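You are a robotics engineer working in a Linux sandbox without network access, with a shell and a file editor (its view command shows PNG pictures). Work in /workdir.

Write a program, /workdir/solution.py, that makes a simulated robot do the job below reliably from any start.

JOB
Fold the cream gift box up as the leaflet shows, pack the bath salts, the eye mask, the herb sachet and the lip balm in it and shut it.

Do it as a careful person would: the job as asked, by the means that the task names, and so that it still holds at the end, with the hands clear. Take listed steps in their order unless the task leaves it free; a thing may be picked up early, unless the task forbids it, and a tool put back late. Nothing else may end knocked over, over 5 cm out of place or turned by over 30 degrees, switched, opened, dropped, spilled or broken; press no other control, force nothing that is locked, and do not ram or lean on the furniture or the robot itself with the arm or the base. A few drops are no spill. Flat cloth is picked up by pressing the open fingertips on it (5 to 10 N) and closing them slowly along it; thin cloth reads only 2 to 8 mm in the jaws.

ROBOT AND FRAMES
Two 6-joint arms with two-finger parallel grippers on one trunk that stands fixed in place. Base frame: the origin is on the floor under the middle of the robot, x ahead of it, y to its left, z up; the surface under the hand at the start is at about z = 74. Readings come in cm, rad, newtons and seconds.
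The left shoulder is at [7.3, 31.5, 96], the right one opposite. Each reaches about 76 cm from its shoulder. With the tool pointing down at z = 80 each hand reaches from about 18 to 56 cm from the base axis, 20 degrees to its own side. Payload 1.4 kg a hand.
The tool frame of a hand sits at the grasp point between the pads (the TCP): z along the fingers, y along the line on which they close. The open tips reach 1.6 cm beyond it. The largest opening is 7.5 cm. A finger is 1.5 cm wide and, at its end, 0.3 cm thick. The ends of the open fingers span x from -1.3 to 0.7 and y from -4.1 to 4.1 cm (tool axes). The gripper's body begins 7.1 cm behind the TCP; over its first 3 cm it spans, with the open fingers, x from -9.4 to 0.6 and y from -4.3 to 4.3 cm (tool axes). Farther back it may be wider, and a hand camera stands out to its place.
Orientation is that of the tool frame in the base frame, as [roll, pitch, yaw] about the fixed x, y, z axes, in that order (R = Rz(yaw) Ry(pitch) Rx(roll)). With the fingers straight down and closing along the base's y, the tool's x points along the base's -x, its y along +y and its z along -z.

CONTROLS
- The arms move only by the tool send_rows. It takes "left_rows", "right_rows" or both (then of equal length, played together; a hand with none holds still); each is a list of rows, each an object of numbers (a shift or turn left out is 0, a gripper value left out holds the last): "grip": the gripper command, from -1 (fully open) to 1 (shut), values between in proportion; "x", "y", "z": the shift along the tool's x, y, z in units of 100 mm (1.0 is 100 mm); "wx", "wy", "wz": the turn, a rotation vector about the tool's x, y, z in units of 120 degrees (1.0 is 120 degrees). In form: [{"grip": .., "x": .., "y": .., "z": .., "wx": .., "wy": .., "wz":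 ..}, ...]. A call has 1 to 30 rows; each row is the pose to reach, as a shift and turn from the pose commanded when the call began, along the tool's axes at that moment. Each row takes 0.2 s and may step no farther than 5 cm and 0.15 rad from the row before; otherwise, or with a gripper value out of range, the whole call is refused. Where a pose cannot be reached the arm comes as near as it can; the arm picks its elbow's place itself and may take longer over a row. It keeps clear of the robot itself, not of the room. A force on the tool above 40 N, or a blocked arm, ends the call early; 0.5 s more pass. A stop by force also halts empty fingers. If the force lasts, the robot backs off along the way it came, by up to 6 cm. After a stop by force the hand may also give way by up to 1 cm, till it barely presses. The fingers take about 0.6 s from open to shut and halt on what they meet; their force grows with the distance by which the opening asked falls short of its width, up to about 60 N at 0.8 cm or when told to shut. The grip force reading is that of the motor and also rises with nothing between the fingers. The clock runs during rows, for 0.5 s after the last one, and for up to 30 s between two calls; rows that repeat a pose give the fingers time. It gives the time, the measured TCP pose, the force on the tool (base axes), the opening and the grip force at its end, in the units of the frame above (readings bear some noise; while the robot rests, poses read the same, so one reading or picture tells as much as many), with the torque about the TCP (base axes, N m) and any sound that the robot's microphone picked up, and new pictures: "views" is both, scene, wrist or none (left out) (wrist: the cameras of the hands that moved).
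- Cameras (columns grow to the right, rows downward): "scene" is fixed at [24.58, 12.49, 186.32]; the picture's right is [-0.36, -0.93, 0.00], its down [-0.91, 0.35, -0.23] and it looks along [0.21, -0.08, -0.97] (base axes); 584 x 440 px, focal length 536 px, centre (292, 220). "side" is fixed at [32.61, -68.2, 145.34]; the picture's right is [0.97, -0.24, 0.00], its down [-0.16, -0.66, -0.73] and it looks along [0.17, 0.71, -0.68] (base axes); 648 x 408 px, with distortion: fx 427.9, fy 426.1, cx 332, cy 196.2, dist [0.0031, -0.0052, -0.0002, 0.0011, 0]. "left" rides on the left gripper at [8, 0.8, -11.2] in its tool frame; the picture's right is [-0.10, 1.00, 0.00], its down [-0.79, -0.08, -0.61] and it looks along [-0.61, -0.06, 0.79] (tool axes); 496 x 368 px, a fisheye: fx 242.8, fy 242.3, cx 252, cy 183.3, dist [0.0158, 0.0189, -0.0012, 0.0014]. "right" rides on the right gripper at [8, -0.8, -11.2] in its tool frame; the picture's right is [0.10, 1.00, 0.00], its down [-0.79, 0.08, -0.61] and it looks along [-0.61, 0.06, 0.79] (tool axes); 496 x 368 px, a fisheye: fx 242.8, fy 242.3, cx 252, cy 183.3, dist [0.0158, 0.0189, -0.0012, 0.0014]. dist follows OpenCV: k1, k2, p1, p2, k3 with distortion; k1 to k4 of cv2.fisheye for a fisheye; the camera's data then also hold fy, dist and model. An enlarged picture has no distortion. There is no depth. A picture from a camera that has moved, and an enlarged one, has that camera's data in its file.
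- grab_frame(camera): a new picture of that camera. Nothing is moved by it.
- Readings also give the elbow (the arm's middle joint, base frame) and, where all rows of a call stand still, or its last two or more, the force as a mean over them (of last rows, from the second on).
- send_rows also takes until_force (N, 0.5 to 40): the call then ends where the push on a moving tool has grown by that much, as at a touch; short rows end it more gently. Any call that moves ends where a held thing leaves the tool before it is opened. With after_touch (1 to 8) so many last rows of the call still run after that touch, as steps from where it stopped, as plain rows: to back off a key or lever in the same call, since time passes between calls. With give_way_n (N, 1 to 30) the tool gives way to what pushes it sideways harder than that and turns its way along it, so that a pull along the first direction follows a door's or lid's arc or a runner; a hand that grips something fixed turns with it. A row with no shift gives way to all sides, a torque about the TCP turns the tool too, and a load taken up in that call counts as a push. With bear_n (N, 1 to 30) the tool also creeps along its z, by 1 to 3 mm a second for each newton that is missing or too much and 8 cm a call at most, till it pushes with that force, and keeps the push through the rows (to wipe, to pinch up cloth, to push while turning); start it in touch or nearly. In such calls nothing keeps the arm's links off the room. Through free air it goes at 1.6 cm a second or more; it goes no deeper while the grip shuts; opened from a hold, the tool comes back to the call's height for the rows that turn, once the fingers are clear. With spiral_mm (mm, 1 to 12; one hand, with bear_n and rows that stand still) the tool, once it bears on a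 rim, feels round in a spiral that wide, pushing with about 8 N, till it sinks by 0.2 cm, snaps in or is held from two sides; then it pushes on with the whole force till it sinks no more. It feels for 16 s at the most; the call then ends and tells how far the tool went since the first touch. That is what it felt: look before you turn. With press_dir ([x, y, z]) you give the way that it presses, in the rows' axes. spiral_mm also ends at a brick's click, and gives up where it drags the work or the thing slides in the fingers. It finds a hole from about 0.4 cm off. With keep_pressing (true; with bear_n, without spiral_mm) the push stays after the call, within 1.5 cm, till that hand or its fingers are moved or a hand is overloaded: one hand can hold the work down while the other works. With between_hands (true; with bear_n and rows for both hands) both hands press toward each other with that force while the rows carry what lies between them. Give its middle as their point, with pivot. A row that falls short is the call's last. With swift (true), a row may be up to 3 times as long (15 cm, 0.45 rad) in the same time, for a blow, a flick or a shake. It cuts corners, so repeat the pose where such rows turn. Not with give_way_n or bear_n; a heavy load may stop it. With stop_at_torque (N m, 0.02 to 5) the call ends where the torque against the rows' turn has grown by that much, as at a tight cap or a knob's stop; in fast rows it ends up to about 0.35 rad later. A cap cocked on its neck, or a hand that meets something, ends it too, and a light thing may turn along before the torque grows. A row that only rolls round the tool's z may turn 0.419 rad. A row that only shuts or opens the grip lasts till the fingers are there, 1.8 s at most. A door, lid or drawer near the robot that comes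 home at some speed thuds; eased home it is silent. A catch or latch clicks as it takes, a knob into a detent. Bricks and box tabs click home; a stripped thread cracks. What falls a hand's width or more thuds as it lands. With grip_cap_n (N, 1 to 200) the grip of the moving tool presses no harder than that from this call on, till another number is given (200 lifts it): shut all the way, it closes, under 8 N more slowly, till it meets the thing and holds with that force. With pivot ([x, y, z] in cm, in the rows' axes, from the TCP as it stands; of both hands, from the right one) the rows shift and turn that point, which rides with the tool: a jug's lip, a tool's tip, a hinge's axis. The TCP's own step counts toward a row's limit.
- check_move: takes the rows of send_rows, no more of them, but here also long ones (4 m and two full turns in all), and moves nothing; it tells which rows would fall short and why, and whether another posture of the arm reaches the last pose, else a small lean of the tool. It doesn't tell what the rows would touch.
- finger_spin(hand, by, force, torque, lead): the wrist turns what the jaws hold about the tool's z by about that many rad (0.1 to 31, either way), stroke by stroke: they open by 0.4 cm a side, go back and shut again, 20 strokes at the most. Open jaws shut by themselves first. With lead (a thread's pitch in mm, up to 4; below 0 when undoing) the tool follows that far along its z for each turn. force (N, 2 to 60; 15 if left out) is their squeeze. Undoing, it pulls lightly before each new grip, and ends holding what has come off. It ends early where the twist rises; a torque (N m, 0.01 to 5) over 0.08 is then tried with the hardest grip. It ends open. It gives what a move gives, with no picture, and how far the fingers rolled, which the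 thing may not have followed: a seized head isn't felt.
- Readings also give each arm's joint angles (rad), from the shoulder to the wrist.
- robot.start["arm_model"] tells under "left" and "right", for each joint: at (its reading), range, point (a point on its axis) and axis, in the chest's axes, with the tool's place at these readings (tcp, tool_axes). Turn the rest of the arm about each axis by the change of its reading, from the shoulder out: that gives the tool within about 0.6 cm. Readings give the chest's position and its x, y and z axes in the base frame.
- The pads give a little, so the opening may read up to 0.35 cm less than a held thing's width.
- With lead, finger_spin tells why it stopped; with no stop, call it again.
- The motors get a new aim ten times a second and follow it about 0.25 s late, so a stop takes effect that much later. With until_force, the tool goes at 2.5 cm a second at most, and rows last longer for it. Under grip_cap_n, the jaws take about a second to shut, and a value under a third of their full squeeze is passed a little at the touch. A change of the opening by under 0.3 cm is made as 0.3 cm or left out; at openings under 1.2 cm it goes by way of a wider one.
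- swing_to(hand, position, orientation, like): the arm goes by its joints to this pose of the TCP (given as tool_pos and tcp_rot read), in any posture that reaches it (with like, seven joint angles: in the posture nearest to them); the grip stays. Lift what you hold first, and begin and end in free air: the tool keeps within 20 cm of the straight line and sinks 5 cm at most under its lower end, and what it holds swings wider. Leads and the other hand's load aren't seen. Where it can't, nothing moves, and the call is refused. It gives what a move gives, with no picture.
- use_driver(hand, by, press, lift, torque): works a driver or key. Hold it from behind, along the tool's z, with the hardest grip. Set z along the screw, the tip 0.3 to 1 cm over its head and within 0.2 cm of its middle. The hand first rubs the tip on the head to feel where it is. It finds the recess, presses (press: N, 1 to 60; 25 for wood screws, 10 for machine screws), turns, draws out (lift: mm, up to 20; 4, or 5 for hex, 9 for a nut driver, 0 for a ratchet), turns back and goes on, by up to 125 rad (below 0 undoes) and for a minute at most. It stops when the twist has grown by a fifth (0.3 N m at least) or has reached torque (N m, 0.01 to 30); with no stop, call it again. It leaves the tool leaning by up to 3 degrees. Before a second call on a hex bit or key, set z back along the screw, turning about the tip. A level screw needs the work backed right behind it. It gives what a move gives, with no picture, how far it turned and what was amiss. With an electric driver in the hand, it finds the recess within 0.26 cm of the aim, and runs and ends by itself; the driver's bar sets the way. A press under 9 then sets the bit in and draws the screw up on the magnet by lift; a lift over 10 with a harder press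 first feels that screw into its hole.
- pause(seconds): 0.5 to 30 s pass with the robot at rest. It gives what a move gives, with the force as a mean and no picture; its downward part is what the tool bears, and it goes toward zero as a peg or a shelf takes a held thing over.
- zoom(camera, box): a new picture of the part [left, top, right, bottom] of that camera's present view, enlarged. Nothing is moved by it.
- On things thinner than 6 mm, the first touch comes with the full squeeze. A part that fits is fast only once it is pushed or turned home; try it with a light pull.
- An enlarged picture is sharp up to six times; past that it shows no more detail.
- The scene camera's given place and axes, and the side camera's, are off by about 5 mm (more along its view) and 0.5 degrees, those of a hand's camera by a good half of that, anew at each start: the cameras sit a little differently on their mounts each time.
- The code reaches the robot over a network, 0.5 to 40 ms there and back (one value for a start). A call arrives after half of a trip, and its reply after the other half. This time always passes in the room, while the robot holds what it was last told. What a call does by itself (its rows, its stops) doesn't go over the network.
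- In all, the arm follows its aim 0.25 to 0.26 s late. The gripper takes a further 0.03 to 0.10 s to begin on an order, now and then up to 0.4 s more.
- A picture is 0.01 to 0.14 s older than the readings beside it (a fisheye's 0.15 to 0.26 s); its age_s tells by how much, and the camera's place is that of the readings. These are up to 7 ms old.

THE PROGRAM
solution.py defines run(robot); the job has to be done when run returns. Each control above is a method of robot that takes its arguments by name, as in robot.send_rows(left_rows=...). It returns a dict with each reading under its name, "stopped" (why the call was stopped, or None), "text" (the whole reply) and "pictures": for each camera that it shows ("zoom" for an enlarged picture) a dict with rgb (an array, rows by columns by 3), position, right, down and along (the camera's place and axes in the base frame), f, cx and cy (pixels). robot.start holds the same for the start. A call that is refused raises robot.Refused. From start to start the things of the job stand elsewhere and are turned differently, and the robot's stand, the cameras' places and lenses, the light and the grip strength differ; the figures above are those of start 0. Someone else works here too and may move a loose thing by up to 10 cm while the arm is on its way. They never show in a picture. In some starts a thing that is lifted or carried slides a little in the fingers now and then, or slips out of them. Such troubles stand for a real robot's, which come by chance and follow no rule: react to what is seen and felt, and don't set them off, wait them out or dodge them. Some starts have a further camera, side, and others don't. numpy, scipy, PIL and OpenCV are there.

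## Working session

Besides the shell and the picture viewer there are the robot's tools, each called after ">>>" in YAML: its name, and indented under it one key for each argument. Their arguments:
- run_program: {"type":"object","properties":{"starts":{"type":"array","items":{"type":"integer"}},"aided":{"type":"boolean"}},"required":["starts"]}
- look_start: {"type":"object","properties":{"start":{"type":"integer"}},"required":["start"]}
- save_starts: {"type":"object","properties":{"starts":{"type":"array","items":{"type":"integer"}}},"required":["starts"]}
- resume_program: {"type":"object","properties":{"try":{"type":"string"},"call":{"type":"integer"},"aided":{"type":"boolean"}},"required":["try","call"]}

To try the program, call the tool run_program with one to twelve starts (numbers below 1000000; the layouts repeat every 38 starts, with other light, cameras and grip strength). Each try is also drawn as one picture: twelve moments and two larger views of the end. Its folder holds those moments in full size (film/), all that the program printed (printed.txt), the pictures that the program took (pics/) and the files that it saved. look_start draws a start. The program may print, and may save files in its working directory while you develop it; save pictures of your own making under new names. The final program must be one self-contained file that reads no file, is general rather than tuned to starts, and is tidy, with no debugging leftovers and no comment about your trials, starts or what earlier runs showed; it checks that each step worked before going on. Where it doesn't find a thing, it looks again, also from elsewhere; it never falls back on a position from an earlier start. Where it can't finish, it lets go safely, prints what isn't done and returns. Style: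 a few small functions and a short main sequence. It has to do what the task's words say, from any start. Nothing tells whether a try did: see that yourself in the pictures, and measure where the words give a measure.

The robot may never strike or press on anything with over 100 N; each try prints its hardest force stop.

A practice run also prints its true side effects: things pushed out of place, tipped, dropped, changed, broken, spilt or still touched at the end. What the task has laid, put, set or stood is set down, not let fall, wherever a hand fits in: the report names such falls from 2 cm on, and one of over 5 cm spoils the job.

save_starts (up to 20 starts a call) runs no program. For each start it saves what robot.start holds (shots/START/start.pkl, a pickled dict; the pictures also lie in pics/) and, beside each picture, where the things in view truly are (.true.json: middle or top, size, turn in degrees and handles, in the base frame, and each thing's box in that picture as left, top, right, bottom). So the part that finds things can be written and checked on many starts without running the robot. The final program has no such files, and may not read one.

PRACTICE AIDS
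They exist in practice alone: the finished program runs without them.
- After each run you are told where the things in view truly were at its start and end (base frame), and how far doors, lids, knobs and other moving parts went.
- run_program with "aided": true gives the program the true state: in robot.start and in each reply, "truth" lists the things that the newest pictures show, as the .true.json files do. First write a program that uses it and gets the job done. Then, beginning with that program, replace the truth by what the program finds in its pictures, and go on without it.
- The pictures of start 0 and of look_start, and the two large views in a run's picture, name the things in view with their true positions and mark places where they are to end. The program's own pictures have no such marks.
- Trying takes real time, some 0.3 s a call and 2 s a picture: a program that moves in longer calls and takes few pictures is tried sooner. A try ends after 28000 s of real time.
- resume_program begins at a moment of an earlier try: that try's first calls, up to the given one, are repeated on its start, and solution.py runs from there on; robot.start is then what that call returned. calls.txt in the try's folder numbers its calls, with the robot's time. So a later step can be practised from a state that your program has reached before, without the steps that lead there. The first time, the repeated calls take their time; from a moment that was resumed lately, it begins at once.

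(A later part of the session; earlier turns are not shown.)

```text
== up 362 t=636
== front 462 t=809
== back 505 t=893
== lid 576 t=1049
== check 576 t=1049
== pack 680 t=1196
== shut 762 t=1326
== home 774 t=1354

start 529: the program ran to its end; ended at 1432 s after 832 calls; force stops 0; side effects: none; picture: runs/127_start529/film.png
truly, at the start (base frame, cm): cream gift box middle [42.0, -22.7, 74.1], turned 145.0 degrees; bath salts middle [34.1, 30.8, 76.2], turned -132.0 degrees; cream gift box inside top [41.9, -22.8, 74.3], turned 145.0 degrees; eye mask middle [39.1, 25.1, 76.1], turned -137.0 degrees; herb sachet middle [49.8, 14.3, 76.1], turned -138.0 degrees; lip balm middle [44.8, 20.0, 76.2], turned -131.0 degrees; cream gift box right side middle [32.9, -16.3, 74.1], turned to 0.0 degrees (shut 90.0, open 0.0); cream gift box right front ear middle [38.9, -7.7, 74.1], turned to -0.0 degrees (shut 90.0, open 0.0); cream gift box right back ear middle [27.0, -24.8, 74.1], turned to 0.0 degrees (shut 90.0, open 0.0); gift board middle [42.1, 22.7, 74.6], turned -135.0 degrees; cream gift box front wall middle [47.9, -14.2, 74.1], turned to -0.0 degrees (shut 90.0, open 0.0); cream gift box wall top middle [49.5, -11.9, 74.1], turned to -0.0 degrees (shut 90.0, open 0.0); cream gift box inner wall middle [51.1, -9.6, 74.1], turned to -0.0 degrees (shut 90.0, open 0.0); cream gift box back wall middle [36.0, -31.2, 74.1], turned to -0.0 degrees (shut 90.0, open 0.0); cream gift box right lid wing middle [21.9, -33.7, 74.1], turned to 0.0 degrees (shut 90.0, open 0.0); cream gift box lid middle [30.4, -39.3, 74.1], turned to -0.0 degrees (shut 90.0, open 0.0)
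truly, at the end (base frame, cm): cream gift box middle [41.6, -9.1, 74.1], turned 141.0 degrees; bath salts middle [46.4, -9.1, 75.3], turned 141.0 degrees; cream gift box inside top [41.5, -9.2, 74.3], turned 141.0 degrees; eye mask middle [40.5, -4.1, 75.2], turned 140.0 degrees; herb sachet middle [42.4, -13.8, 75.2], turned 140.0 degrees; lip balm middle [36.8, -9.3, 75.3], turned 140.0 degrees; gift board middle [42.2, 22.6, 74.6], turned -135.0 degrees; cream gift box left back ear middle [41.4, -18.7, 76.6], turned to 89.4 degrees (shut 90.0, open 0.0); cream gift box back wall middle [36.5, -15.3, 76.6], turned to 87.6 degrees (shut 90.0, open 0.0); cream gift box right back ear middle [32.2, -11.2, 76.6], turned to 89.4 degrees (shut 90.0, open 0.0); cream gift box lid middle [41.2, -9.6, 78.7], turned to 95.0 degrees (shut 90.0, open 0.0); cream gift box left lid wing middle [47.7, -14.7, 76.8], turned to 88.5 degrees (shut 90.0, open 0.0); cream gift box left side middle [48.3, -14.5, 76.6], turned to 89.7 degrees (shut 90.0, open 0.0); cream gift box right lid wing middle [34.9, -4.2, 76.8], turned to 87.9 degrees (shut 90.0, open 0.0); cream gift box right side middle [34.9, -3.6, 76.6], turned to 89.7 degrees (shut 90.0, open 0.0)
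truly, parts that move: cream gift box right side turns from 90 (shut) to 0 (open) degrees: 0 at the start, 0 to 134.6 on the way, 89.7 at the end; cream gift box right front ear turns from 90 (shut) to 0 (open) degrees: -0 at the start, -0.8 to 154.3 on the way, 89.6 at the end; cream gift box right back ear turns from 90 (shut) to 0 (open) degrees: 0 at the start, -0.8 to 148.7 on the way, 89.4 at the end; cream gift box front wall turns from 90 (shut) to 0 (open) degrees: -0 at the start, -1.5 to 90.5 on the way, 89.5 at the end; cream gift box wall top turns from 90 (shut) to 0 (open) degrees: -0 at the start, -0.3 to 81.2 on the way, 80.9 at the end; cream gift box inner wall turns from 90 (shut) to 0 (open) degrees: -0 at the start, -0 to 122.3 on the way, 98.1 at the end; cream gift box back wall turns from 90 (shut) to 0 (open) degrees: -0 at the start, -7.1 to 90.5 on the way, 87.6 at the end; cream gift box right lid wing turns from 90 (shut) to 0 (open) degrees: 0 at the start, 0 to 152.4 on the way, 87.9 at the end
== survey 0 t=0
== ready 29 t=50
== sides 181 t=278
== ears 272 t=474
== up 337 t=597
Taking it up again: the hands find no room for it
== front 513 t=863
== back 555 t=947
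== lid 632 t=1119
== check 632 t=1119
== pack 738 t=1269
== shut 820 t=1402
== home 832 t=1432

start 546: the program ran to its end; ended at 1788 s after 970 calls; force stops 0; side effects: none; picture: runs/127_start546/film.png
truly, at the start (base frame, cm): cream gift box middle [35.9, -18.1, 74.1], turned -176.0 degrees; bath salts middle [63.8, 8.5, 76.2], turned 78.0 degrees; cream gift box inside top [35.9, -18.3, 74.3], turned -176.0 degrees; eye mask middle [56.6, 10.9, 76.1], turned 73.0 degrees; herb sachet middle [41.9, 14.9, 76.1], turned 72.0 degrees; lip balm middle [49.1, 12.5, 76.2], turned 79.0 degrees; cream gift box front wall middle [35.1, -7.7, 74.1], turned to -0.0 degrees (shut 90.0, open 0.0); cream gift box right front ear middle [24.0, -8.4, 74.1], turned to -0.0 degrees (shut 90.0, open 0.0); cream gift box wall top middle [34.9, -5.0, 74.1], turned to -0.0 degrees (shut 90.0, open 0.0); cream gift box right side middle [24.8, -18.9, 74.1], turned to 0.0 degrees (shut 90.0, open 0.0); cream gift box inner wall middle [34.7, -2.2, 74.1], turned to 0.0 degrees (shut 90.0, open 0.0); cream gift box left front ear middle [46.2, -6.8, 74.1], turned to -0.0 degrees (shut 90.0, open 0.0); cream gift box left side middle [47.0, -17.3, 74.1], turned to 0.0 degrees (shut 90.0, open 0.0); cream gift box back wall middle [36.6, -28.5, 74.1], turned to -0.0 degrees (shut 90.0, open 0.0); cream gift box right back ear middle [25.6, -29.2, 74.1], turned to 0.0 degrees (shut 90.0, open 0.0); cream gift box left back ear middle [47.7, -27.6, 74.1], turned to 0.0 degrees (shut 90.0, open 0.0)
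truly, at the end (base frame, cm): cream gift box middle [37.2, -9.1, 74.1], turned 177.0 degrees; bath salts middle [40.7, -6.0, 75.3], turned 177.0 degrees; cream gift box inside top [37.2, -9.3, 74.3], turned 177.0 degrees; eye mask middle [32.7, -12.1, 75.2], turned -3.0 degrees; herb sachet middle [40.5, -12.5, 75.2], turned 177.0 degrees; lip balm middle [33.7, -5.9, 75.3], turned 176.0 degrees; cream gift box right back ear middle [30.9, -16.3, 76.6], turned to 89.5 degrees (shut 90.0, open 0.0); cream gift box back wall middle [36.8, -17.1, 76.6], turned to 87.6 degrees (shut 90.0, open 0.0); cream gift box left back ear middle [42.7, -17.0, 76.6], turned to 89.5 degrees (shut 90.0, open 0.0); cream gift box right lid wing middle [28.9, -9.1, 76.8], turned to 87.9 degrees (shut 90.0, open 0.0); cream gift box lid middle [37.2, -9.8, 78.7], turned to 95.0 degrees (shut 90.0, open 0.0); cream gift box right side middle [28.6, -8.6, 76.6], turned to 89.7 degrees (shut 90.0, open 0.0); cream gift box left lid wing middle [45.4, -10.0, 76.8], turned to 88.5 degrees (shut 90.0, open 0.0); cream gift box left side middle [45.9, -9.6, 76.6], turned to 89.7 degrees (shut 90.0, open 0.0)
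truly, parts that move: cream gift box front wall turns from 90 (shut) to 0 (open) degrees: -0 at the start, -4.4 to 90.5 on the way, 89.5 at the end; cream gift box right front ear turns from 90 (shut) to 0 (open) degrees: -0 at the start, -9.6 to 150.2 on the way, 89.6 at the end; cream gift box wall top turns from 90 (shut) to 0 (open) degrees: -0 at the start, -0.3 to 79.7 on the way, 78.6 at the end; cream gift box right side turns from 90 (shut) to 0 (open) degrees: 0 at the start, 0 to 139.1 on the way, 89.7 at the end; cream gift box inner wall turns from 90 (shut) to 0 (open) degrees: 0 at the start, 0 to 128.6 on the way, 100.4 at the end; cream gift box left front ear turns from 90 (shut) to 0 (open) degrees: -0 at the start, -7.8 to 151 on the way, 89.6 at the end; cream gift box left side turns from 90 (shut) to 0 (open) degrees: 0 at the start, 0 to 138.3 on the way, 89.7 at the end; cream gift box back wall turns from 90 (shut) to 0 (open) degrees: -0 at the start, -1.7 to 90.5 on the way, 87.6 at the end
== survey 0 t=0
== ready 29 t=51
Taking it up again: the hands find no room for it
== sides 330 t=612
Taking it up again: a move was stopped: row 1 (row 1: the arm can't take that pose from this posture; short by 0.0 cm and 0.052 rad)
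== ears 473 t=922
== up 525 t=1014
Taking it up again: a move was stopped: row 1 (row 1: the arm would meet the other arm; short by 0.3 cm and 0.017 rad)
== front 626 t=1191
== back 661 t=1260
== lid 734 t=1443
== check 734 t=1443
== pack 866 t=1620
== shut 958 t=1758
== home 970 t=1788

start 570: the program ran to its end; ended at 1446 s after 850 calls; force stops 0; side effects: none; picture: runs/127_start570/film.png
truly, at the start (base frame, cm): cream gift box middle [47.1, -4.6, 74.1], turned -178.0 degrees; bath salts middle [42.9, 35.1, 76.2], turned -132.0 degrees; cream gift box inside top [47.1, -4.8, 74.3], turned -178.0 degrees; eye mask middle [47.9, 29.4, 76.1], turned -137.0 degrees; herb sachet middle [58.7, 18.6, 76.1], turned -138.0 degrees; lip balm middle [53.6, 24.3, 76.2], turned -131.0 degrees; cream gift box right side middle [36.0, -4.9, 74.1], turned to 0.0 degrees (shut 90.0, open 0.0); cream gift box right front ear middle [35.7, 5.6, 74.1], turned to -0.0 degrees (shut 90.0, open 0.0); cream gift box right back ear middle [36.3, -15.2, 74.1], turned to 0.0 degrees (shut 90.0, open 0.0); gift board middle [50.9, 27.0, 74.6], turned -135.0 degrees; cream gift box front wall middle [46.8, 5.8, 74.1], turned to -0.0 degrees (shut 90.0, open 0.0); cream gift box back wall middle [47.4, -15.0, 74.1], turned to -0.0 degrees (shut 90.0, open 0.0); cream gift box wall top middle [46.7, 8.6, 74.1], turned to -0.0 degrees (shut 90.0, open 0.0); cream gift box right lid wing middle [37.6, -25.4, 74.1], turned to 0.0 degrees (shut 90.0, open 0.0); cream gift box inner wall middle [46.7, 11.3, 74.1], turned to 0.0 degrees (shut 90.0, open 0.0); cream gift box lid middle [47.6, -24.8, 74.1], turned to 0.0 degrees (shut 90.0, open 0.0)
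truly, at the end (base frame, cm): cream gift box middle [43.3, -8.2, 74.1], turned 144.0 degrees; bath salts middle [48.1, -7.9, 75.3], turned 144.0 degrees; cream gift box inside top [43.2, -8.3, 74.3], turned 144.0 degrees; eye mask middle [41.6, -3.4, 75.2], turned 143.0 degrees; herb sachet middle [44.2, -12.9, 75.2], turned 144.0 degrees; lip balm middle [38.2, -8.8, 75.3], turned 143.0 degrees; cream gift box left back ear middle [43.5, -17.8, 76.6], turned to 89.5 degrees (shut 90.0, open 0.0); cream gift box back wall middle [38.5, -14.6, 76.6], turned to 87.6 degrees (shut 90.0, open 0.0); cream gift box right back ear middle [34.0, -10.8, 76.6], turned to 89.5 degrees (shut 90.0, open 0.0); gift board middle [50.9, 27.0, 74.6], turned -135.0 degrees; cream gift box lid middle [42.8, -8.7, 78.7], turned to 95.0 degrees (shut 90.0, open 0.0); cream gift box left lid wing middle [49.6, -13.5, 76.8], turned to 88.9 degrees (shut 90.0, open 0.0); cream gift box left side middle [50.2, -13.3, 76.6], turned to 89.7 degrees (shut 90.0, open 0.0); cream gift box right lid wing middle [36.3, -3.6, 76.8], turned to 87.9 degrees (shut 90.0, open 0.0); cream gift box right side middle [36.3, -3.0, 76.6], turned to 89.7 degrees (shut 90.0, open 0.0)
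truly, parts that move: cream gift box right side turns from 90 (shut) to 0 (open) degrees: 0 at the start, 0 to 139.6 on the way, 89.7 at the end; cream gift box right front ear turns from 90 (shut) to 0 (open) degrees: -0 at the start, -10.6 to 142.8 on the way, 89.6 at the end; cream gift box right back ear turns from 90 (shut) to 0 (open) degrees: 0 at the start, -10.6 to 149.5 on the way, 89.5 at the end; cream gift box front wall turns from 90 (shut) to 0 (open) degrees: -0 at the start, -9.7 to 92.7 on the way, 89.5 at the end; cream gift box back wall turns from 90 (shut) to 0 (open) degrees: -0 at the start, -1.7 to 90.5 on the way, 87.6 at the end; cream gift box wall top turns from 90 (shut) to 0 (open) degrees: -0 at the start, -0.2 to 79.4 on the way, 78.8 at the end; cream gift box right lid wing turns from 90 (shut) to 0 (open) degrees: 0 at the start, 0 to 150.3 on the way, 87.9 at the end; cream gift box inner wall turns from 90 (shut) to 0 (open) degrees: 0 at the start, 0 to 131 on the way, 100.2 at the end
== survey 0 t=0
== ready 29 t=49
== sides 165 t=245
== ears 275 t=476
== up 346 t=599
== front 519 t=880
== back 566 t=970
== lid 644 t=1143
== check 644 t=1143
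== pack 755 t=1291
== shut 838 t=1418
== home 850 t=1446

start 543: the program ran to its end; ended at 1367 s after 782 calls; force stops 0; side effects: none; picture: runs/127_start543/film.png
truly, at the start (base frame, cm): cream gift box middle [33.0, -10.9, 74.1], turned 165.0 degrees; bath salts middle [34.1, 39.1, 76.2], turned -174.0 degrees; cream gift box inside top [33.0, -11.1, 74.3], turned 165.0 degrees; eye mask middle [34.0, 31.5, 76.1], turned -179.0 degrees; herb sachet middle [34.8, 16.3, 76.1], turned 180.0 degrees; lip balm middle [34.8, 23.9, 76.2], turned -173.0 degrees; cream gift box right front ear middle [25.1, 2.1, 74.1], turned to -0.0 degrees (shut 90.0, open 0.0); gift board middle [34.6, 27.7, 74.6], turned -177.0 degrees; cream gift box front wall middle [35.8, -0.9, 74.1], turned to -0.0 degrees (shut 90.0, open 0.0); cream gift box right side middle [22.3, -8.0, 74.1], turned to -0.0 degrees (shut 90.0, open 0.0); cream gift box wall top middle [36.5, 1.8, 74.1], turned to -0.0 degrees (shut 90.0, open 0.0); cream gift box inner wall middle [37.2, 4.4, 74.1], turned to 0.0 degrees (shut 90.0, open 0.0); cream gift box right back ear middle [19.6, -18.0, 74.1], turned to 0.0 degrees (shut 90.0, open 0.0); cream gift box left front ear middle [46.5, -3.7, 74.1], turned to -0.0 degrees (shut 90.0, open 0.0); cream gift box back wall middle [30.3, -21.0, 74.1], turned to -0.0 degrees (shut 90.0, open 0.0); cream gift box left side middle [43.8, -13.9, 74.1], turned to 0.0 degrees (shut 90.0, open 0.0)
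truly, at the end (base frame, cm): cream gift box middle [41.9, -8.3, 74.1], turned 143.0 degrees; bath salts middle [40.8, -3.7, 75.3], turned 143.0 degrees; cream gift box inside top [41.8, -8.4, 74.3], turned 143.0 degrees; eye mask middle [46.7, -8.0, 75.2], turned 143.0 degrees; gift board middle [34.6, 27.7, 74.6], turned -177.0 degrees; cream gift box left back ear middle [42.1, -17.9, 76.6], turned to 89.5 degrees (shut 90.0, open 0.0); cream gift box back wall middle [37.1, -14.7, 76.6], turned to 87.6 degrees (shut 90.0, open 0.0); cream gift box right back ear middle [32.6, -10.9, 76.6], turned to 89.6 degrees (shut 90.0, open 0.0); cream gift box lid middle [41.4, -8.9, 78.7], turned to 95.0 degrees (shut 90.0, open 0.0); cream gift box left lid wing middle [48.2, -13.6, 76.8], turned to 88.6 degrees (shut 90.0, open 0.0); cream gift box left side middle [48.8, -13.5, 76.6], turned to 89.7 degrees (shut 90.0, open 0.0); cream gift box right lid wing middle [35.0, -3.8, 76.8], turned to 88.7 degrees (shut 90.0, open 0.0); cream gift box right side middle [34.9, -3.1, 76.6], turned to 89.7 degrees (shut 90.0, open 0.0)
truly, parts that move: cream gift box right front ear turns from 90 (shut) to 0 (open) degrees: -0 at the start, -7.3 to 153.8 on the way, 89.6 at the end; cream gift box front wall turns from 90 (shut) to 0 (open) degrees: -0 at the start, -0.7 to 90.6 on the way, 89.5 at the end; cream gift box right side turns from 90 (shut) to 0 (open) degrees: -0 at the start, -0 to 138.1 on the way, 89.7 at the end; cream gift box wall top turns from 90 (shut) to 0 (open) degrees: -0 at the start, -0.3 to 80.2 on the way, 78.9 at the end; cream gift box inner wall turns from 90 (shut) to 0 (open) degrees: 0 at the start, 0 to 139 on the way, 100.1 at the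 end; cream gift box right back ear turns from 90 (shut) to 0 (open) degrees: 0 at the start, -7.3 to 150.8 on the way, 89.6 at the end; cream gift box left front ear turns from 90 (shut) to 0 (open) degrees: -0 at the start, -8.9 to 144 on the way, 89.6 at the end; cream gift box back wall turns from 90 (shut) to 0 (open) degrees: -0 at the start, -6.7 to 90.5 on the way, 87.6 at the end
== survey 0 t=0
== ready 29 t=54
== sides 187 t=296
== ears 278 t=493
== up 347 t=618
== front 462 t=821
== back 499 t=893
== lid 571 t=1051
== check 571 t=1051
== pack 688 t=1206
== shut 770 t=1338
== home 782 t=1367

start 415: the program ran to its end; ended at 1325 s after 758 calls; force stops 0; side effects: none; picture: runs/127_start415/film.png
truly, at the start (base frame, cm): cream gift box middle [42.0, -22.7, 74.1], turned 145.0 degrees; bath salts middle [34.1, 30.8, 76.2], turned -132.0 degrees; cream gift box inside top [41.9, -22.8, 74.3], turned 145.0 degrees; eye mask middle [39.1, 25.2, 76.1], turned -137.0 degrees; herb sachet middle [49.8, 14.4, 76.1], turned -138.0 degrees; lip balm middle [44.8, 20.0, 76.2], turned -131.0 degrees; cream gift box right front ear middle [38.9, -7.7, 74.1], turned to -0.0 degrees (shut 90.0, open 0.0); gift board middle [42.1, 22.7, 74.6], turned -135.0 degrees; cream gift box right side middle [32.9, -16.3, 74.1], turned to 0.0 degrees (shut 90.0, open 0.0); cream gift box front wall middle [47.9, -14.2, 74.1], turned to -0.0 degrees (shut 90.0, open 0.0); cream gift box wall top middle [49.5, -11.9, 74.1], turned to -0.0 degrees (shut 90.0, open 0.0); cream gift box right back ear middle [27.0, -24.8, 74.1], turned to 0.0 degrees (shut 90.0, open 0.0); cream gift box inner wall middle [51.1, -9.6, 74.1], turned to -0.0 degrees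 (shut 90.0, open 0.0); cream gift box back wall middle [36.0, -31.2, 74.1], turned to -0.0 degrees (shut 90.0, open 0.0); cream gift box left front ear middle [57.1, -20.4, 74.1], turned to -0.0 degrees (shut 90.0, open 0.0); cream gift box right lid wing middle [22.0, -33.7, 74.1], turned to 0.0 degrees (shut 90.0, open 0.0)
truly, at the end (base frame, cm): cream gift box middle [38.0, -9.8, 74.1], turned 178.0 degrees; bath salts middle [41.5, -6.9, 75.3], turned 178.0 degrees; cream gift box inside top [38.0, -9.9, 74.3], turned 178.0 degrees; eye mask middle [34.6, -6.8, 75.2], turned 178.0 degrees; herb sachet middle [41.1, -13.3, 75.2], turned 179.0 degrees; cream gift box right back ear middle [31.8, -17.2, 76.6], turned to 89.4 degrees (shut 90.0, open 0.0); gift board middle [42.2, 22.6, 74.6], turned -135.0 degrees; cream gift box back wall middle [37.7, -17.8, 76.6], turned to 87.6 degrees (shut 90.0, open 0.0); cream gift box left back ear middle [43.6, -17.5, 76.6], turned to 89.4 degrees (shut 90.0, open 0.0); cream gift box right lid wing middle [29.7, -10.0, 76.8], turned to 87.9 degrees (shut 90.0, open 0.0); cream gift box right side middle [29.3, -9.5, 76.6], turned to 89.7 degrees (shut 90.0, open 0.0); cream gift box lid middle [37.9, -10.5, 78.7], turned to 95.0 degrees (shut 90.0, open 0.0); cream gift box left lid wing middle [46.2, -10.5, 76.8], turned to 88.2 degrees (shut 90.0, open 0.0); cream gift box left side middle [46.6, -10.0, 76.6], turned to 89.7 degrees (shut 90.0, open 0.0)
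truly, parts that move: cream gift box right front ear turns from 90 (shut) to 0 (open) degrees: -0 at the start, -0.5 to 154.3 on the way, 89.6 at the end; cream gift box right side turns from 90 (shut) to 0 (open) degrees: 0 at the start, 0 to 134.4 on the way, 89.7 at the end; cream gift box front wall turns from 90 (shut) to 0 (open) degrees: -0 at the start, -0.2 to 90.5 on the way, 89.5 at the end; cream gift box wall top turns from 90 (shut) to 0 (open) degrees: -0 at the start, -0.3 to 81.9 on the way, 81.6 at the end; cream gift box right back ear turns from 90 (shut) to 0 (open) degrees: 0 at the start, -0.5 to 149.9 on the way, 89.4 at the end; cream gift box inner wall turns from 90 (shut) to 0 (open) degrees: -0 at the start, -0 to 122.2 on the way, 97.4 at the end; cream gift box back wall turns from 90 (shut) to 0 (open) degrees: -0 at the start, -6.4 to 90.5 on the way, 87.6 at the end; cream gift box left front ear turns from 90 (shut) to 0 (open) degrees: -0 at the start, -8.1 to 144.2 on the way, 89.6 at the end
== survey 0 t=0
== ready 29 t=50
== sides 182 t=276
== ears 271 t=471
== up 337 t=594
== front 436 t=762
== back 472 t=833
== lid 547 t=1002
== check 547 t=1002
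== pack 648 t=1144
== shut 746 t=1296
== home 758 t=1325

start 388: the program ran to its end; ended at 1810 s after 1093 calls; force stops 1, the hardest at 40 N; side effects: none; picture: runs/127_start388/film.png
truly, at the start (base frame, cm): cream gift box middle [29.3, -6.4, 74.1], turned 177.0 degrees; bath salts middle [62.1, 38.1, 76.2], turned 126.0 degrees; cream gift box inside top [29.3, -6.6, 74.3], turned 177.0 degrees; eye mask middle [55.5, 34.3, 76.1], turned 121.0 degrees; herb sachet middle [42.7, 26.2, 76.1], turned 120.0 degrees; lip balm middle [49.3, 29.9, 76.2], turned 127.0 degrees; cream gift box front wall middle [29.8, 3.9, 74.1], turned to -0.0 degrees (shut 90.0, open 0.0); cream gift box wall top middle [30.0, 6.7, 74.1], turned to -0.0 degrees (shut 90.0, open 0.0); cream gift box right side middle [18.2, -5.9, 74.1], turned to -0.0 degrees (shut 90.0, open 0.0); cream gift box right front ear middle [18.7, 4.6, 74.1], turned to -0.0 degrees (shut 90.0, open 0.0); cream gift box inner wall middle [30.1, 9.4, 74.1], turned to 0.0 degrees (shut 90.0, open 0.0); cream gift box left side middle [40.4, -7.0, 74.1], turned to -0.0 degrees (shut 90.0, open 0.0); cream gift box left front ear middle [40.9, 3.5, 74.1], turned to -0.0 degrees (shut 90.0, open 0.0); cream gift box back wall middle [28.8, -16.8, 74.1], turned to -0.0 degrees (shut 90.0, open 0.0); cream gift box right back ear middle [17.7, -16.2, 74.1], turned to 0.0 degrees (shut 90.0, open 0.0); cream gift box left back ear middle [39.8, -17.3, 74.1], turned to 0.0 degrees (shut 90.0, open 0.0)
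truly, at the end (base frame, cm): cream gift box middle [40.8, -8.7, 74.1], turned 143.0 degrees; bath salts middle [45.7, -8.1, 75.3], turned 143.0 degrees; cream gift box inside top [40.7, -8.8, 74.3], turned 143.0 degrees; eye mask middle [39.7, -3.9, 75.2], turned 144.0 degrees; cream gift box left back ear middle [41.0, -18.3, 76.6], turned to 89.5 degrees (shut 90.0, open 0.0); cream gift box back wall middle [36.0, -15.1, 76.6], turned to 87.6 degrees (shut 90.0, open 0.0); cream gift box right back ear middle [31.5, -11.2, 76.6], turned to 89.5 degrees (shut 90.0, open 0.0); gift board middle [52.6, 31.9, 74.6], turned 123.0 degrees; cream gift box lid middle [40.4, -9.3, 78.7], turned to 95.0 degrees (shut 90.0, open 0.0); cream gift box left lid wing middle [47.1, -14.0, 76.8], turned to 88.9 degrees (shut 90.0, open 0.0); cream gift box left side middle [47.8, -13.9, 76.6], turned to 89.7 degrees (shut 90.0, open 0.0); cream gift box right lid wing middle [33.9, -4.1, 76.8], turned to 87.9 degrees (shut 90.0, open 0.0); cream gift box right side middle [33.9, -3.5, 76.6], turned to 89.7 degrees (shut 90.0, open 0.0)
truly, parts that move: cream gift box front wall turns from 90 (shut) to 0 (open) degrees: -0 at the start, -3.2 to 90.6 on the way, 89.5 at the end; cream gift box wall top turns from 90 (shut) to 0 (open) degrees: -0 at the start, -0.2 to 80.8 on the way, 80.6 at the end; cream gift box right side turns from 90 (shut) to 0 (open) degrees: -0 at the start, -0 to 138.9 on the way, 89.7 at the end; cream gift box right front ear turns from 90 (shut) to 0 (open) degrees: -0 at the start, -9.1 to 151.3 on the way, 89.6 at the end; cream gift box inner wall turns from 90 (shut) to 0 (open) degrees: 0 at the start, 0 to 121.6 on the way, 98.5 at the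 end; cream gift box left side turns from 90 (shut) to 0 (open) degrees: -0 at the start, -0 to 139.7 on the way, 89.7 at the end; cream gift box left front ear turns from 90 (shut) to 0 (open) degrees: -0 at the start, -10.7 to 144.2 on the way, 89.6 at the end; cream gift box back wall turns from 90 (shut) to 0 (open) degrees: -0 at the start, -1.7 to 90.5 on the way, 87.6 at the end
== survey 0 t=0
== ready 29 t=55
Taking it up again: the hands find no room for it
== sides 212 t=385
== ears 323 t=617
== up 392 t=761
== front 493 t=933
== back 529 t=1002
== lid 602 t=1160
== check 602 t=1160
Taking it up again: the gifts don't get into the box
Taking it up again: the gifts don't get into the box
== pack 1003 t=1664
== shut 1081 t=1782
== home 1093 t=1810

start 410: the program ran to its end; ended at 1430 s after 814 calls; force stops 0; side effects: none; picture: runs/127_start410/film.png
truly, at the start (base frame, cm): cream gift box middle [47.5, -8.5, 74.1], turned 164.0 degrees; bath salts middle [53.5, 19.5, 76.2], turned 46.0 degrees; cream gift box inside top [47.5, -8.7, 74.3], turned 164.0 degrees; eye mask middle [48.6, 25.3, 76.1], turned 41.0 degrees; herb sachet middle [38.3, 36.5, 76.1], turned 40.0 degrees; lip balm middle [43.2, 30.7, 76.2], turned 47.0 degrees; cream gift box right side middle [36.8, -5.4, 74.1], turned to 0.0 degrees (shut 90.0, open 0.0); cream gift box right back ear middle [34.0, -15.3, 74.1], turned to 0.0 degrees (shut 90.0, open 0.0); gift board middle [45.8, 27.9, 74.6], turned 43.0 degrees; cream gift box right front ear middle [39.8, 4.7, 74.1], turned to -0.0 degrees (shut 90.0, open 0.0); cream gift box back wall middle [44.6, -18.5, 74.1], turned to -0.0 degrees (shut 90.0, open 0.0); cream gift box right lid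 wing middle [32.1, -25.4, 74.1], turned to 0.0 degrees (shut 90.0, open 0.0); cream gift box front wall middle [50.4, 1.5, 74.1], turned to -0.0 degrees (shut 90.0, open 0.0); cream gift box lid middle [41.9, -27.9, 74.1], turned to 0.0 degrees (shut 90.0, open 0.0); cream gift box wall top middle [51.2, 4.2, 74.1], turned to -0.0 degrees (shut 90.0, open 0.0); cream gift box inner wall middle [51.9, 6.8, 74.1], turned to 0.0 degrees (shut 90.0, open 0.0)
truly, at the end (base frame, cm): cream gift box middle [42.9, -8.3, 74.1], turned 141.0 degrees; bath salts middle [47.4, -7.9, 75.3], turned -39.0 degrees; cream gift box inside top [42.8, -8.5, 74.3], turned 141.0 degrees; eye mask middle [41.8, -3.2, 75.2], turned -39.0 degrees; herb sachet middle [44.1, -13.0, 75.2], turned -39.0 degrees; lip balm middle [38.2, -8.6, 75.3], turned -38.0 degrees; gift board middle [45.8, 27.9, 74.6], turned 43.0 degrees; cream gift box left back ear middle [42.8, -18.0, 76.6], turned to 89.5 degrees (shut 90.0, open 0.0); cream gift box back wall middle [37.9, -14.6, 76.6], turned to 87.6 degrees (shut 90.0, open 0.0); cream gift box right back ear middle [33.5, -10.6, 76.6], turned to 89.6 degrees (shut 90.0, open 0.0); cream gift box lid middle [42.4, -8.9, 78.7], turned to 95.0 degrees (shut 90.0, open 0.0); cream gift box left lid wing middle [49.0, -13.9, 76.8], turned to 88.6 degrees (shut 90.0, open 0.0); cream gift box left side middle [49.6, -13.7, 76.6], turned to 89.7 degrees (shut 90.0, open 0.0); cream gift box right lid wing middle [36.1, -3.6, 76.8], turned to 88.5 degrees (shut 90.0, open 0.0); cream gift box right side middle [36.1, -2.9, 76.6], turned to 89.7 degrees (shut 90.0, open 0.0)
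truly, parts that move: cream gift box right side turns from 90 (shut) to 0 (open) degrees: 0 at the start, 0 to 139.7 on the way, 89.7 at the end; cream gift box right back ear turns from 90 (shut) to 0 (open) degrees: 0 at the start, -10.7 to 153.1 on the way, 89.6 at the end; cream gift box right front ear turns from 90 (shut) to 0 (open) degrees: -0 at the start, -10.7 to 148.7 on the way, 89.6 at the end; cream gift box back wall turns from 90 (shut) to 0 (open) degrees: -0 at the start, -1.6 to 90.5 on the way, 87.6 at the end; cream gift box right lid wing turns from 90 (shut) to 0 (open) degrees: 0 at the start, 0 to 152.6 on the way, 88.5 at the end; cream gift box front wall turns from 90 (shut) to 0 (open) degrees: -0 at the start, -6.6 to 91.9 on the way, 89.5 at the end; cream gift box lid turns from 90 (shut) to 0 (open) degrees: 0 at the start, -0.9 to 95 on the way, 95 at the end; cream gift box wall top turns from 90 (shut) to 0 (open) degrees: -0 at the start, -0.2 to 82.3 on the way, 81.8 at the end
== survey 0 t=0
== ready 29 t=48
== sides 183 t=288
== ears 293 t=519
== up 359 t=642
== front 507 t=896
== back 540 t=965
== lid 611 t=1118
== check 611 t=1118
== pack 720 t=1272
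== shut 802 t=1402
== home 814 t=1430

start 433: the program ran to its end; ended at 1360 s after 804 calls; force stops 0; side effects: none; picture: runs/127_start433/film.png
truly, at the start (base frame, cm): cream gift box middle [41.4, -5.6, 74.1], turned 176.0 degrees; bath salts middle [44.3, 23.8, 76.2], turned -63.0 degrees; cream gift box inside top [41.4, -5.8, 74.3], turned 176.0 degrees; eye mask middle [51.4, 26.5, 76.1], turned -68.0 degrees; herb sachet middle [65.3, 32.7, 76.1], turned -69.0 degrees; lip balm middle [58.2, 30.0, 76.2], turned -62.0 degrees; cream gift box right side middle [30.3, -4.8, 74.1], turned to -0.0 degrees (shut 90.0, open 0.0); cream gift box right back ear middle [29.5, -15.1, 74.1], turned to 0.0 degrees (shut 90.0, open 0.0); cream gift box right front ear middle [31.2, 5.7, 74.1], turned to -0.0 degrees (shut 90.0, open 0.0); cream gift box back wall middle [40.6, -16.0, 74.1], turned to -0.0 degrees (shut 90.0, open 0.0); cream gift box front wall middle [42.2, 4.7, 74.1], turned to -0.0 degrees (shut 90.0, open 0.0); cream gift box wall top middle [42.4, 7.5, 74.1], turned to -0.0 degrees (shut 90.0, open 0.0); cream gift box right lid wing middle [29.8, -25.3, 74.1], turned to 0.0 degrees (shut 90.0, open 0.0); cream gift box inner wall middle [42.7, 10.2, 74.1], turned to 0.0 degrees (shut 90.0, open 0.0); cream gift box lid middle [39.8, -25.8, 74.1], turned to 0.0 degrees (shut 90.0, open 0.0); cream gift box left side middle [52.5, -6.5, 74.1], turned to 0.0 degrees (shut 90.0, open 0.0)
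truly, at the end (base frame, cm): cream gift box middle [41.8, -8.4, 74.1], turned 142.0 degrees; bath salts middle [36.5, -8.6, 75.3], turned -38.0 degrees; cream gift box inside top [41.7, -8.6, 74.3], turned 142.0 degrees; eye mask middle [40.6, -3.6, 75.2], turned -38.0 degrees; herb sachet middle [46.4, -7.9, 75.2], turned -38.0 degrees; lip balm middle [42.8, -13.3, 75.3], turned -38.0 degrees; cream gift box left back ear middle [41.8, -18.1, 76.6], turned to 89.5 degrees (shut 90.0, open 0.0); cream gift box back wall middle [36.9, -14.8, 76.6], turned to 87.6 degrees (shut 90.0, open 0.0); cream gift box right back ear middle [32.5, -10.8, 76.6], turned to 89.5 degrees (shut 90.0, open 0.0); gift board middle [54.8, 28.4, 74.6], turned -66.0 degrees; cream gift box lid middle [41.4, -9.0, 78.7], turned to 95.0 degrees (shut 90.0, open 0.0); cream gift box left lid wing middle [48.0, -13.9, 76.8], turned to 88.7 degrees (shut 90.0, open 0.0); cream gift box left side middle [48.6, -13.7, 76.6], turned to 89.7 degrees (shut 90.0, open 0.0); cream gift box right lid wing middle [35.0, -3.7, 76.8], turned to 87.9 degrees (shut 90.0, open 0.0)
truly, parts that move: cream gift box right side turns from 90 (shut) to 0 (open) degrees: -0 at the start, -0 to 137 on the way, 89.7 at the end; cream gift box right back ear turns from 90 (shut) to 0 (open) degrees: 0 at the start, -5.1 to 148.6 on the way, 89.5 at the end; cream gift box right front ear turns from 90 (shut) to 0 (open) degrees: -0 at the start, -5.1 to 148 on the way, 89.6 at the end; cream gift box back wall turns from 90 (shut) to 0 (open) degrees: -0 at the start, -1.7 to 90.5 on the way, 87.6 at the end; cream gift box front wall turns from 90 (shut) to 0 (open) degrees: -0 at the start, -0.5 to 90.6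 on the way, 89.5 at the end; cream gift box wall top turns from 90 (shut) to 0 (open) degrees: -0 at the start, -0.2 to 80.2 on the way, 80 at the end; cream gift box right lid wing turns from 90 (shut) to 0 (open) degrees: 0 at the start, 0 to 151.6 on the way, 87.9 at the end; cream gift box inner wall turns from 90 (shut) to 0 (open) degrees: 0 at the start, 0 to 122.5 on the way, 99.1 at the end
== survey 0 t=0
== ready 29 t=51
== sides 164 t=251
== ears 286 t=506
== up 352 t=625
== front 455 t=796
== back 490 t=866
== lid 562 t=1023
== check 562 t=1023
== pack 714 t=1212
== shut 792 t=1331
== home 804 t=1360

start 84: the program ran to its end; ended at 1528 s after 845 calls; force stops 0; side effects: none; picture: runs/127_start84/film.png
truly, at the start (base frame, cm): cream gift box middle [29.3, -6.4, 74.1], turned 177.0 degrees; bath salts middle [62.1, 38.1, 76.2], turned 126.0 degrees; cream gift box inside top [29.3, -6.6, 74.3], turned 177.0 degrees; eye mask middle [55.5, 34.3, 76.1], turned 121.0 degrees; herb sachet middle [42.7, 26.2, 76.1], turned 120.0 degrees; lip balm middle [49.3, 29.9, 76.2], turned 127.0 degrees; cream gift box front wall middle [29.8, 3.9, 74.1], turned to -0.0 degrees (shut 90.0, open 0.0); cream gift box wall top middle [30.0, 6.7, 74.1], turned to -0.0 degrees (shut 90.0, open 0.0); cream gift box right side middle [18.2, -5.9, 74.1], turned to -0.0 degrees (shut 90.0, open 0.0); cream gift box right front ear middle [18.7, 4.6, 74.1], turned to -0.0 degrees (shut 90.0, open 0.0); cream gift box inner wall middle [30.1, 9.4, 74.1], turned to 0.0 degrees (shut 90.0, open 0.0); cream gift box left side middle [40.4, -7.0, 74.1], turned to -0.0 degrees (shut 90.0, open 0.0); cream gift box left front ear middle [40.9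, 3.5, 74.1], turned to -0.0 degrees (shut 90.0, open 0.0); cream gift box back wall middle [28.8, -16.8, 74.1], turned to -0.0 degrees (shut 90.0, open 0.0); cream gift box right back ear middle [17.7, -16.2, 74.1], turned to 0.0 degrees (shut 90.0, open 0.0); cream gift box left back ear middle [39.8, -17.3, 74.1], turned to 0.0 degrees (shut 90.0, open 0.0)
truly, at the end (base frame, cm): cream gift box middle [41.2, -8.4, 74.1], turned 155.0 degrees; cream gift box inside top [41.1, -8.6, 74.3], turned 155.0 degrees; lip balm middle [36.4, -9.8, 75.3], turned 155.0 degrees; cream gift box back wall middle [37.8, -15.7, 76.6], turned to 87.6 degrees (shut 90.0, open 0.0); cream gift box right back ear middle [32.7, -12.8, 76.6], turned to 89.4 degrees (shut 90.0, open 0.0); cream gift box left back ear middle [43.4, -17.8, 76.6], turned to 89.5 degrees (shut 90.0, open 0.0); gift board middle [52.5, 31.9, 74.6], turned 123.0 degrees; cream gift box lid middle [40.9, -9.0, 78.7], turned to 95.0 degrees (shut 90.0, open 0.0); cream gift box right lid wing middle [33.5, -5.3, 76.8], turned to 87.9 degrees (shut 90.0, open 0.0); cream gift box left lid wing middle [48.5, -12.3, 76.8], turned to 89.0 degrees (shut 90.0, open 0.0); cream gift box right side middle [33.4, -4.7, 76.6], turned to 89.7 degrees (shut 90.0, open 0.0); cream gift box left side middle [49.1, -12.1, 76.6], turned to 89.7 degrees (shut 90.0, open 0.0)
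truly, parts that move: cream gift box front wall turns from 90 (shut) to 0 (open) degrees: -0 at the start, -2.5 to 90.6 on the way, 89.5 at the end; cream gift box wall top turns from 90 (shut) to 0 (open) degrees: -0 at the start, -0.3 to 80.1 on the way, 79.7 at the end; cream gift box right side turns from 90 (shut) to 0 (open) degrees: -0 at the start, -0 to 139.7 on the way, 89.7 at the end; cream gift box right front ear turns from 90 (shut) to 0 (open) degrees: -0 at the start, -10.8 to 152 on the way, 89.6 at the end; cream gift box inner wall turns from 90 (shut) to 0 (open) degrees: 0 at the start, 0 to 137.8 on the way, 99.4 at the end; cream gift box left side turns from 90 (shut) to 0 (open) degrees: -0 at the start, -0 to 138.5 on the way, 89.7 at the end; cream gift box left front ear turns from 90 (shut) to 0 (open) degrees: -0 at the start, -8.3 to 138.3 on the way, 89.6 at the end; cream gift box back wall turns from 90 (shut) to 0 (open) degrees: -0 at the start, -1.7 to 90.5 on the way, 87.6 at the end
== survey 0 t=0
== ready 29 t=54
== sides 190 t=357
== ears 312 t=600
== up 382 t=744
== front 486 t=935
== back 520 t=1004
== lid 620 t=1204
== check 620 t=1204
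== pack 757 t=1384
== shut 833 t=1500
== home 845 t=1528
```

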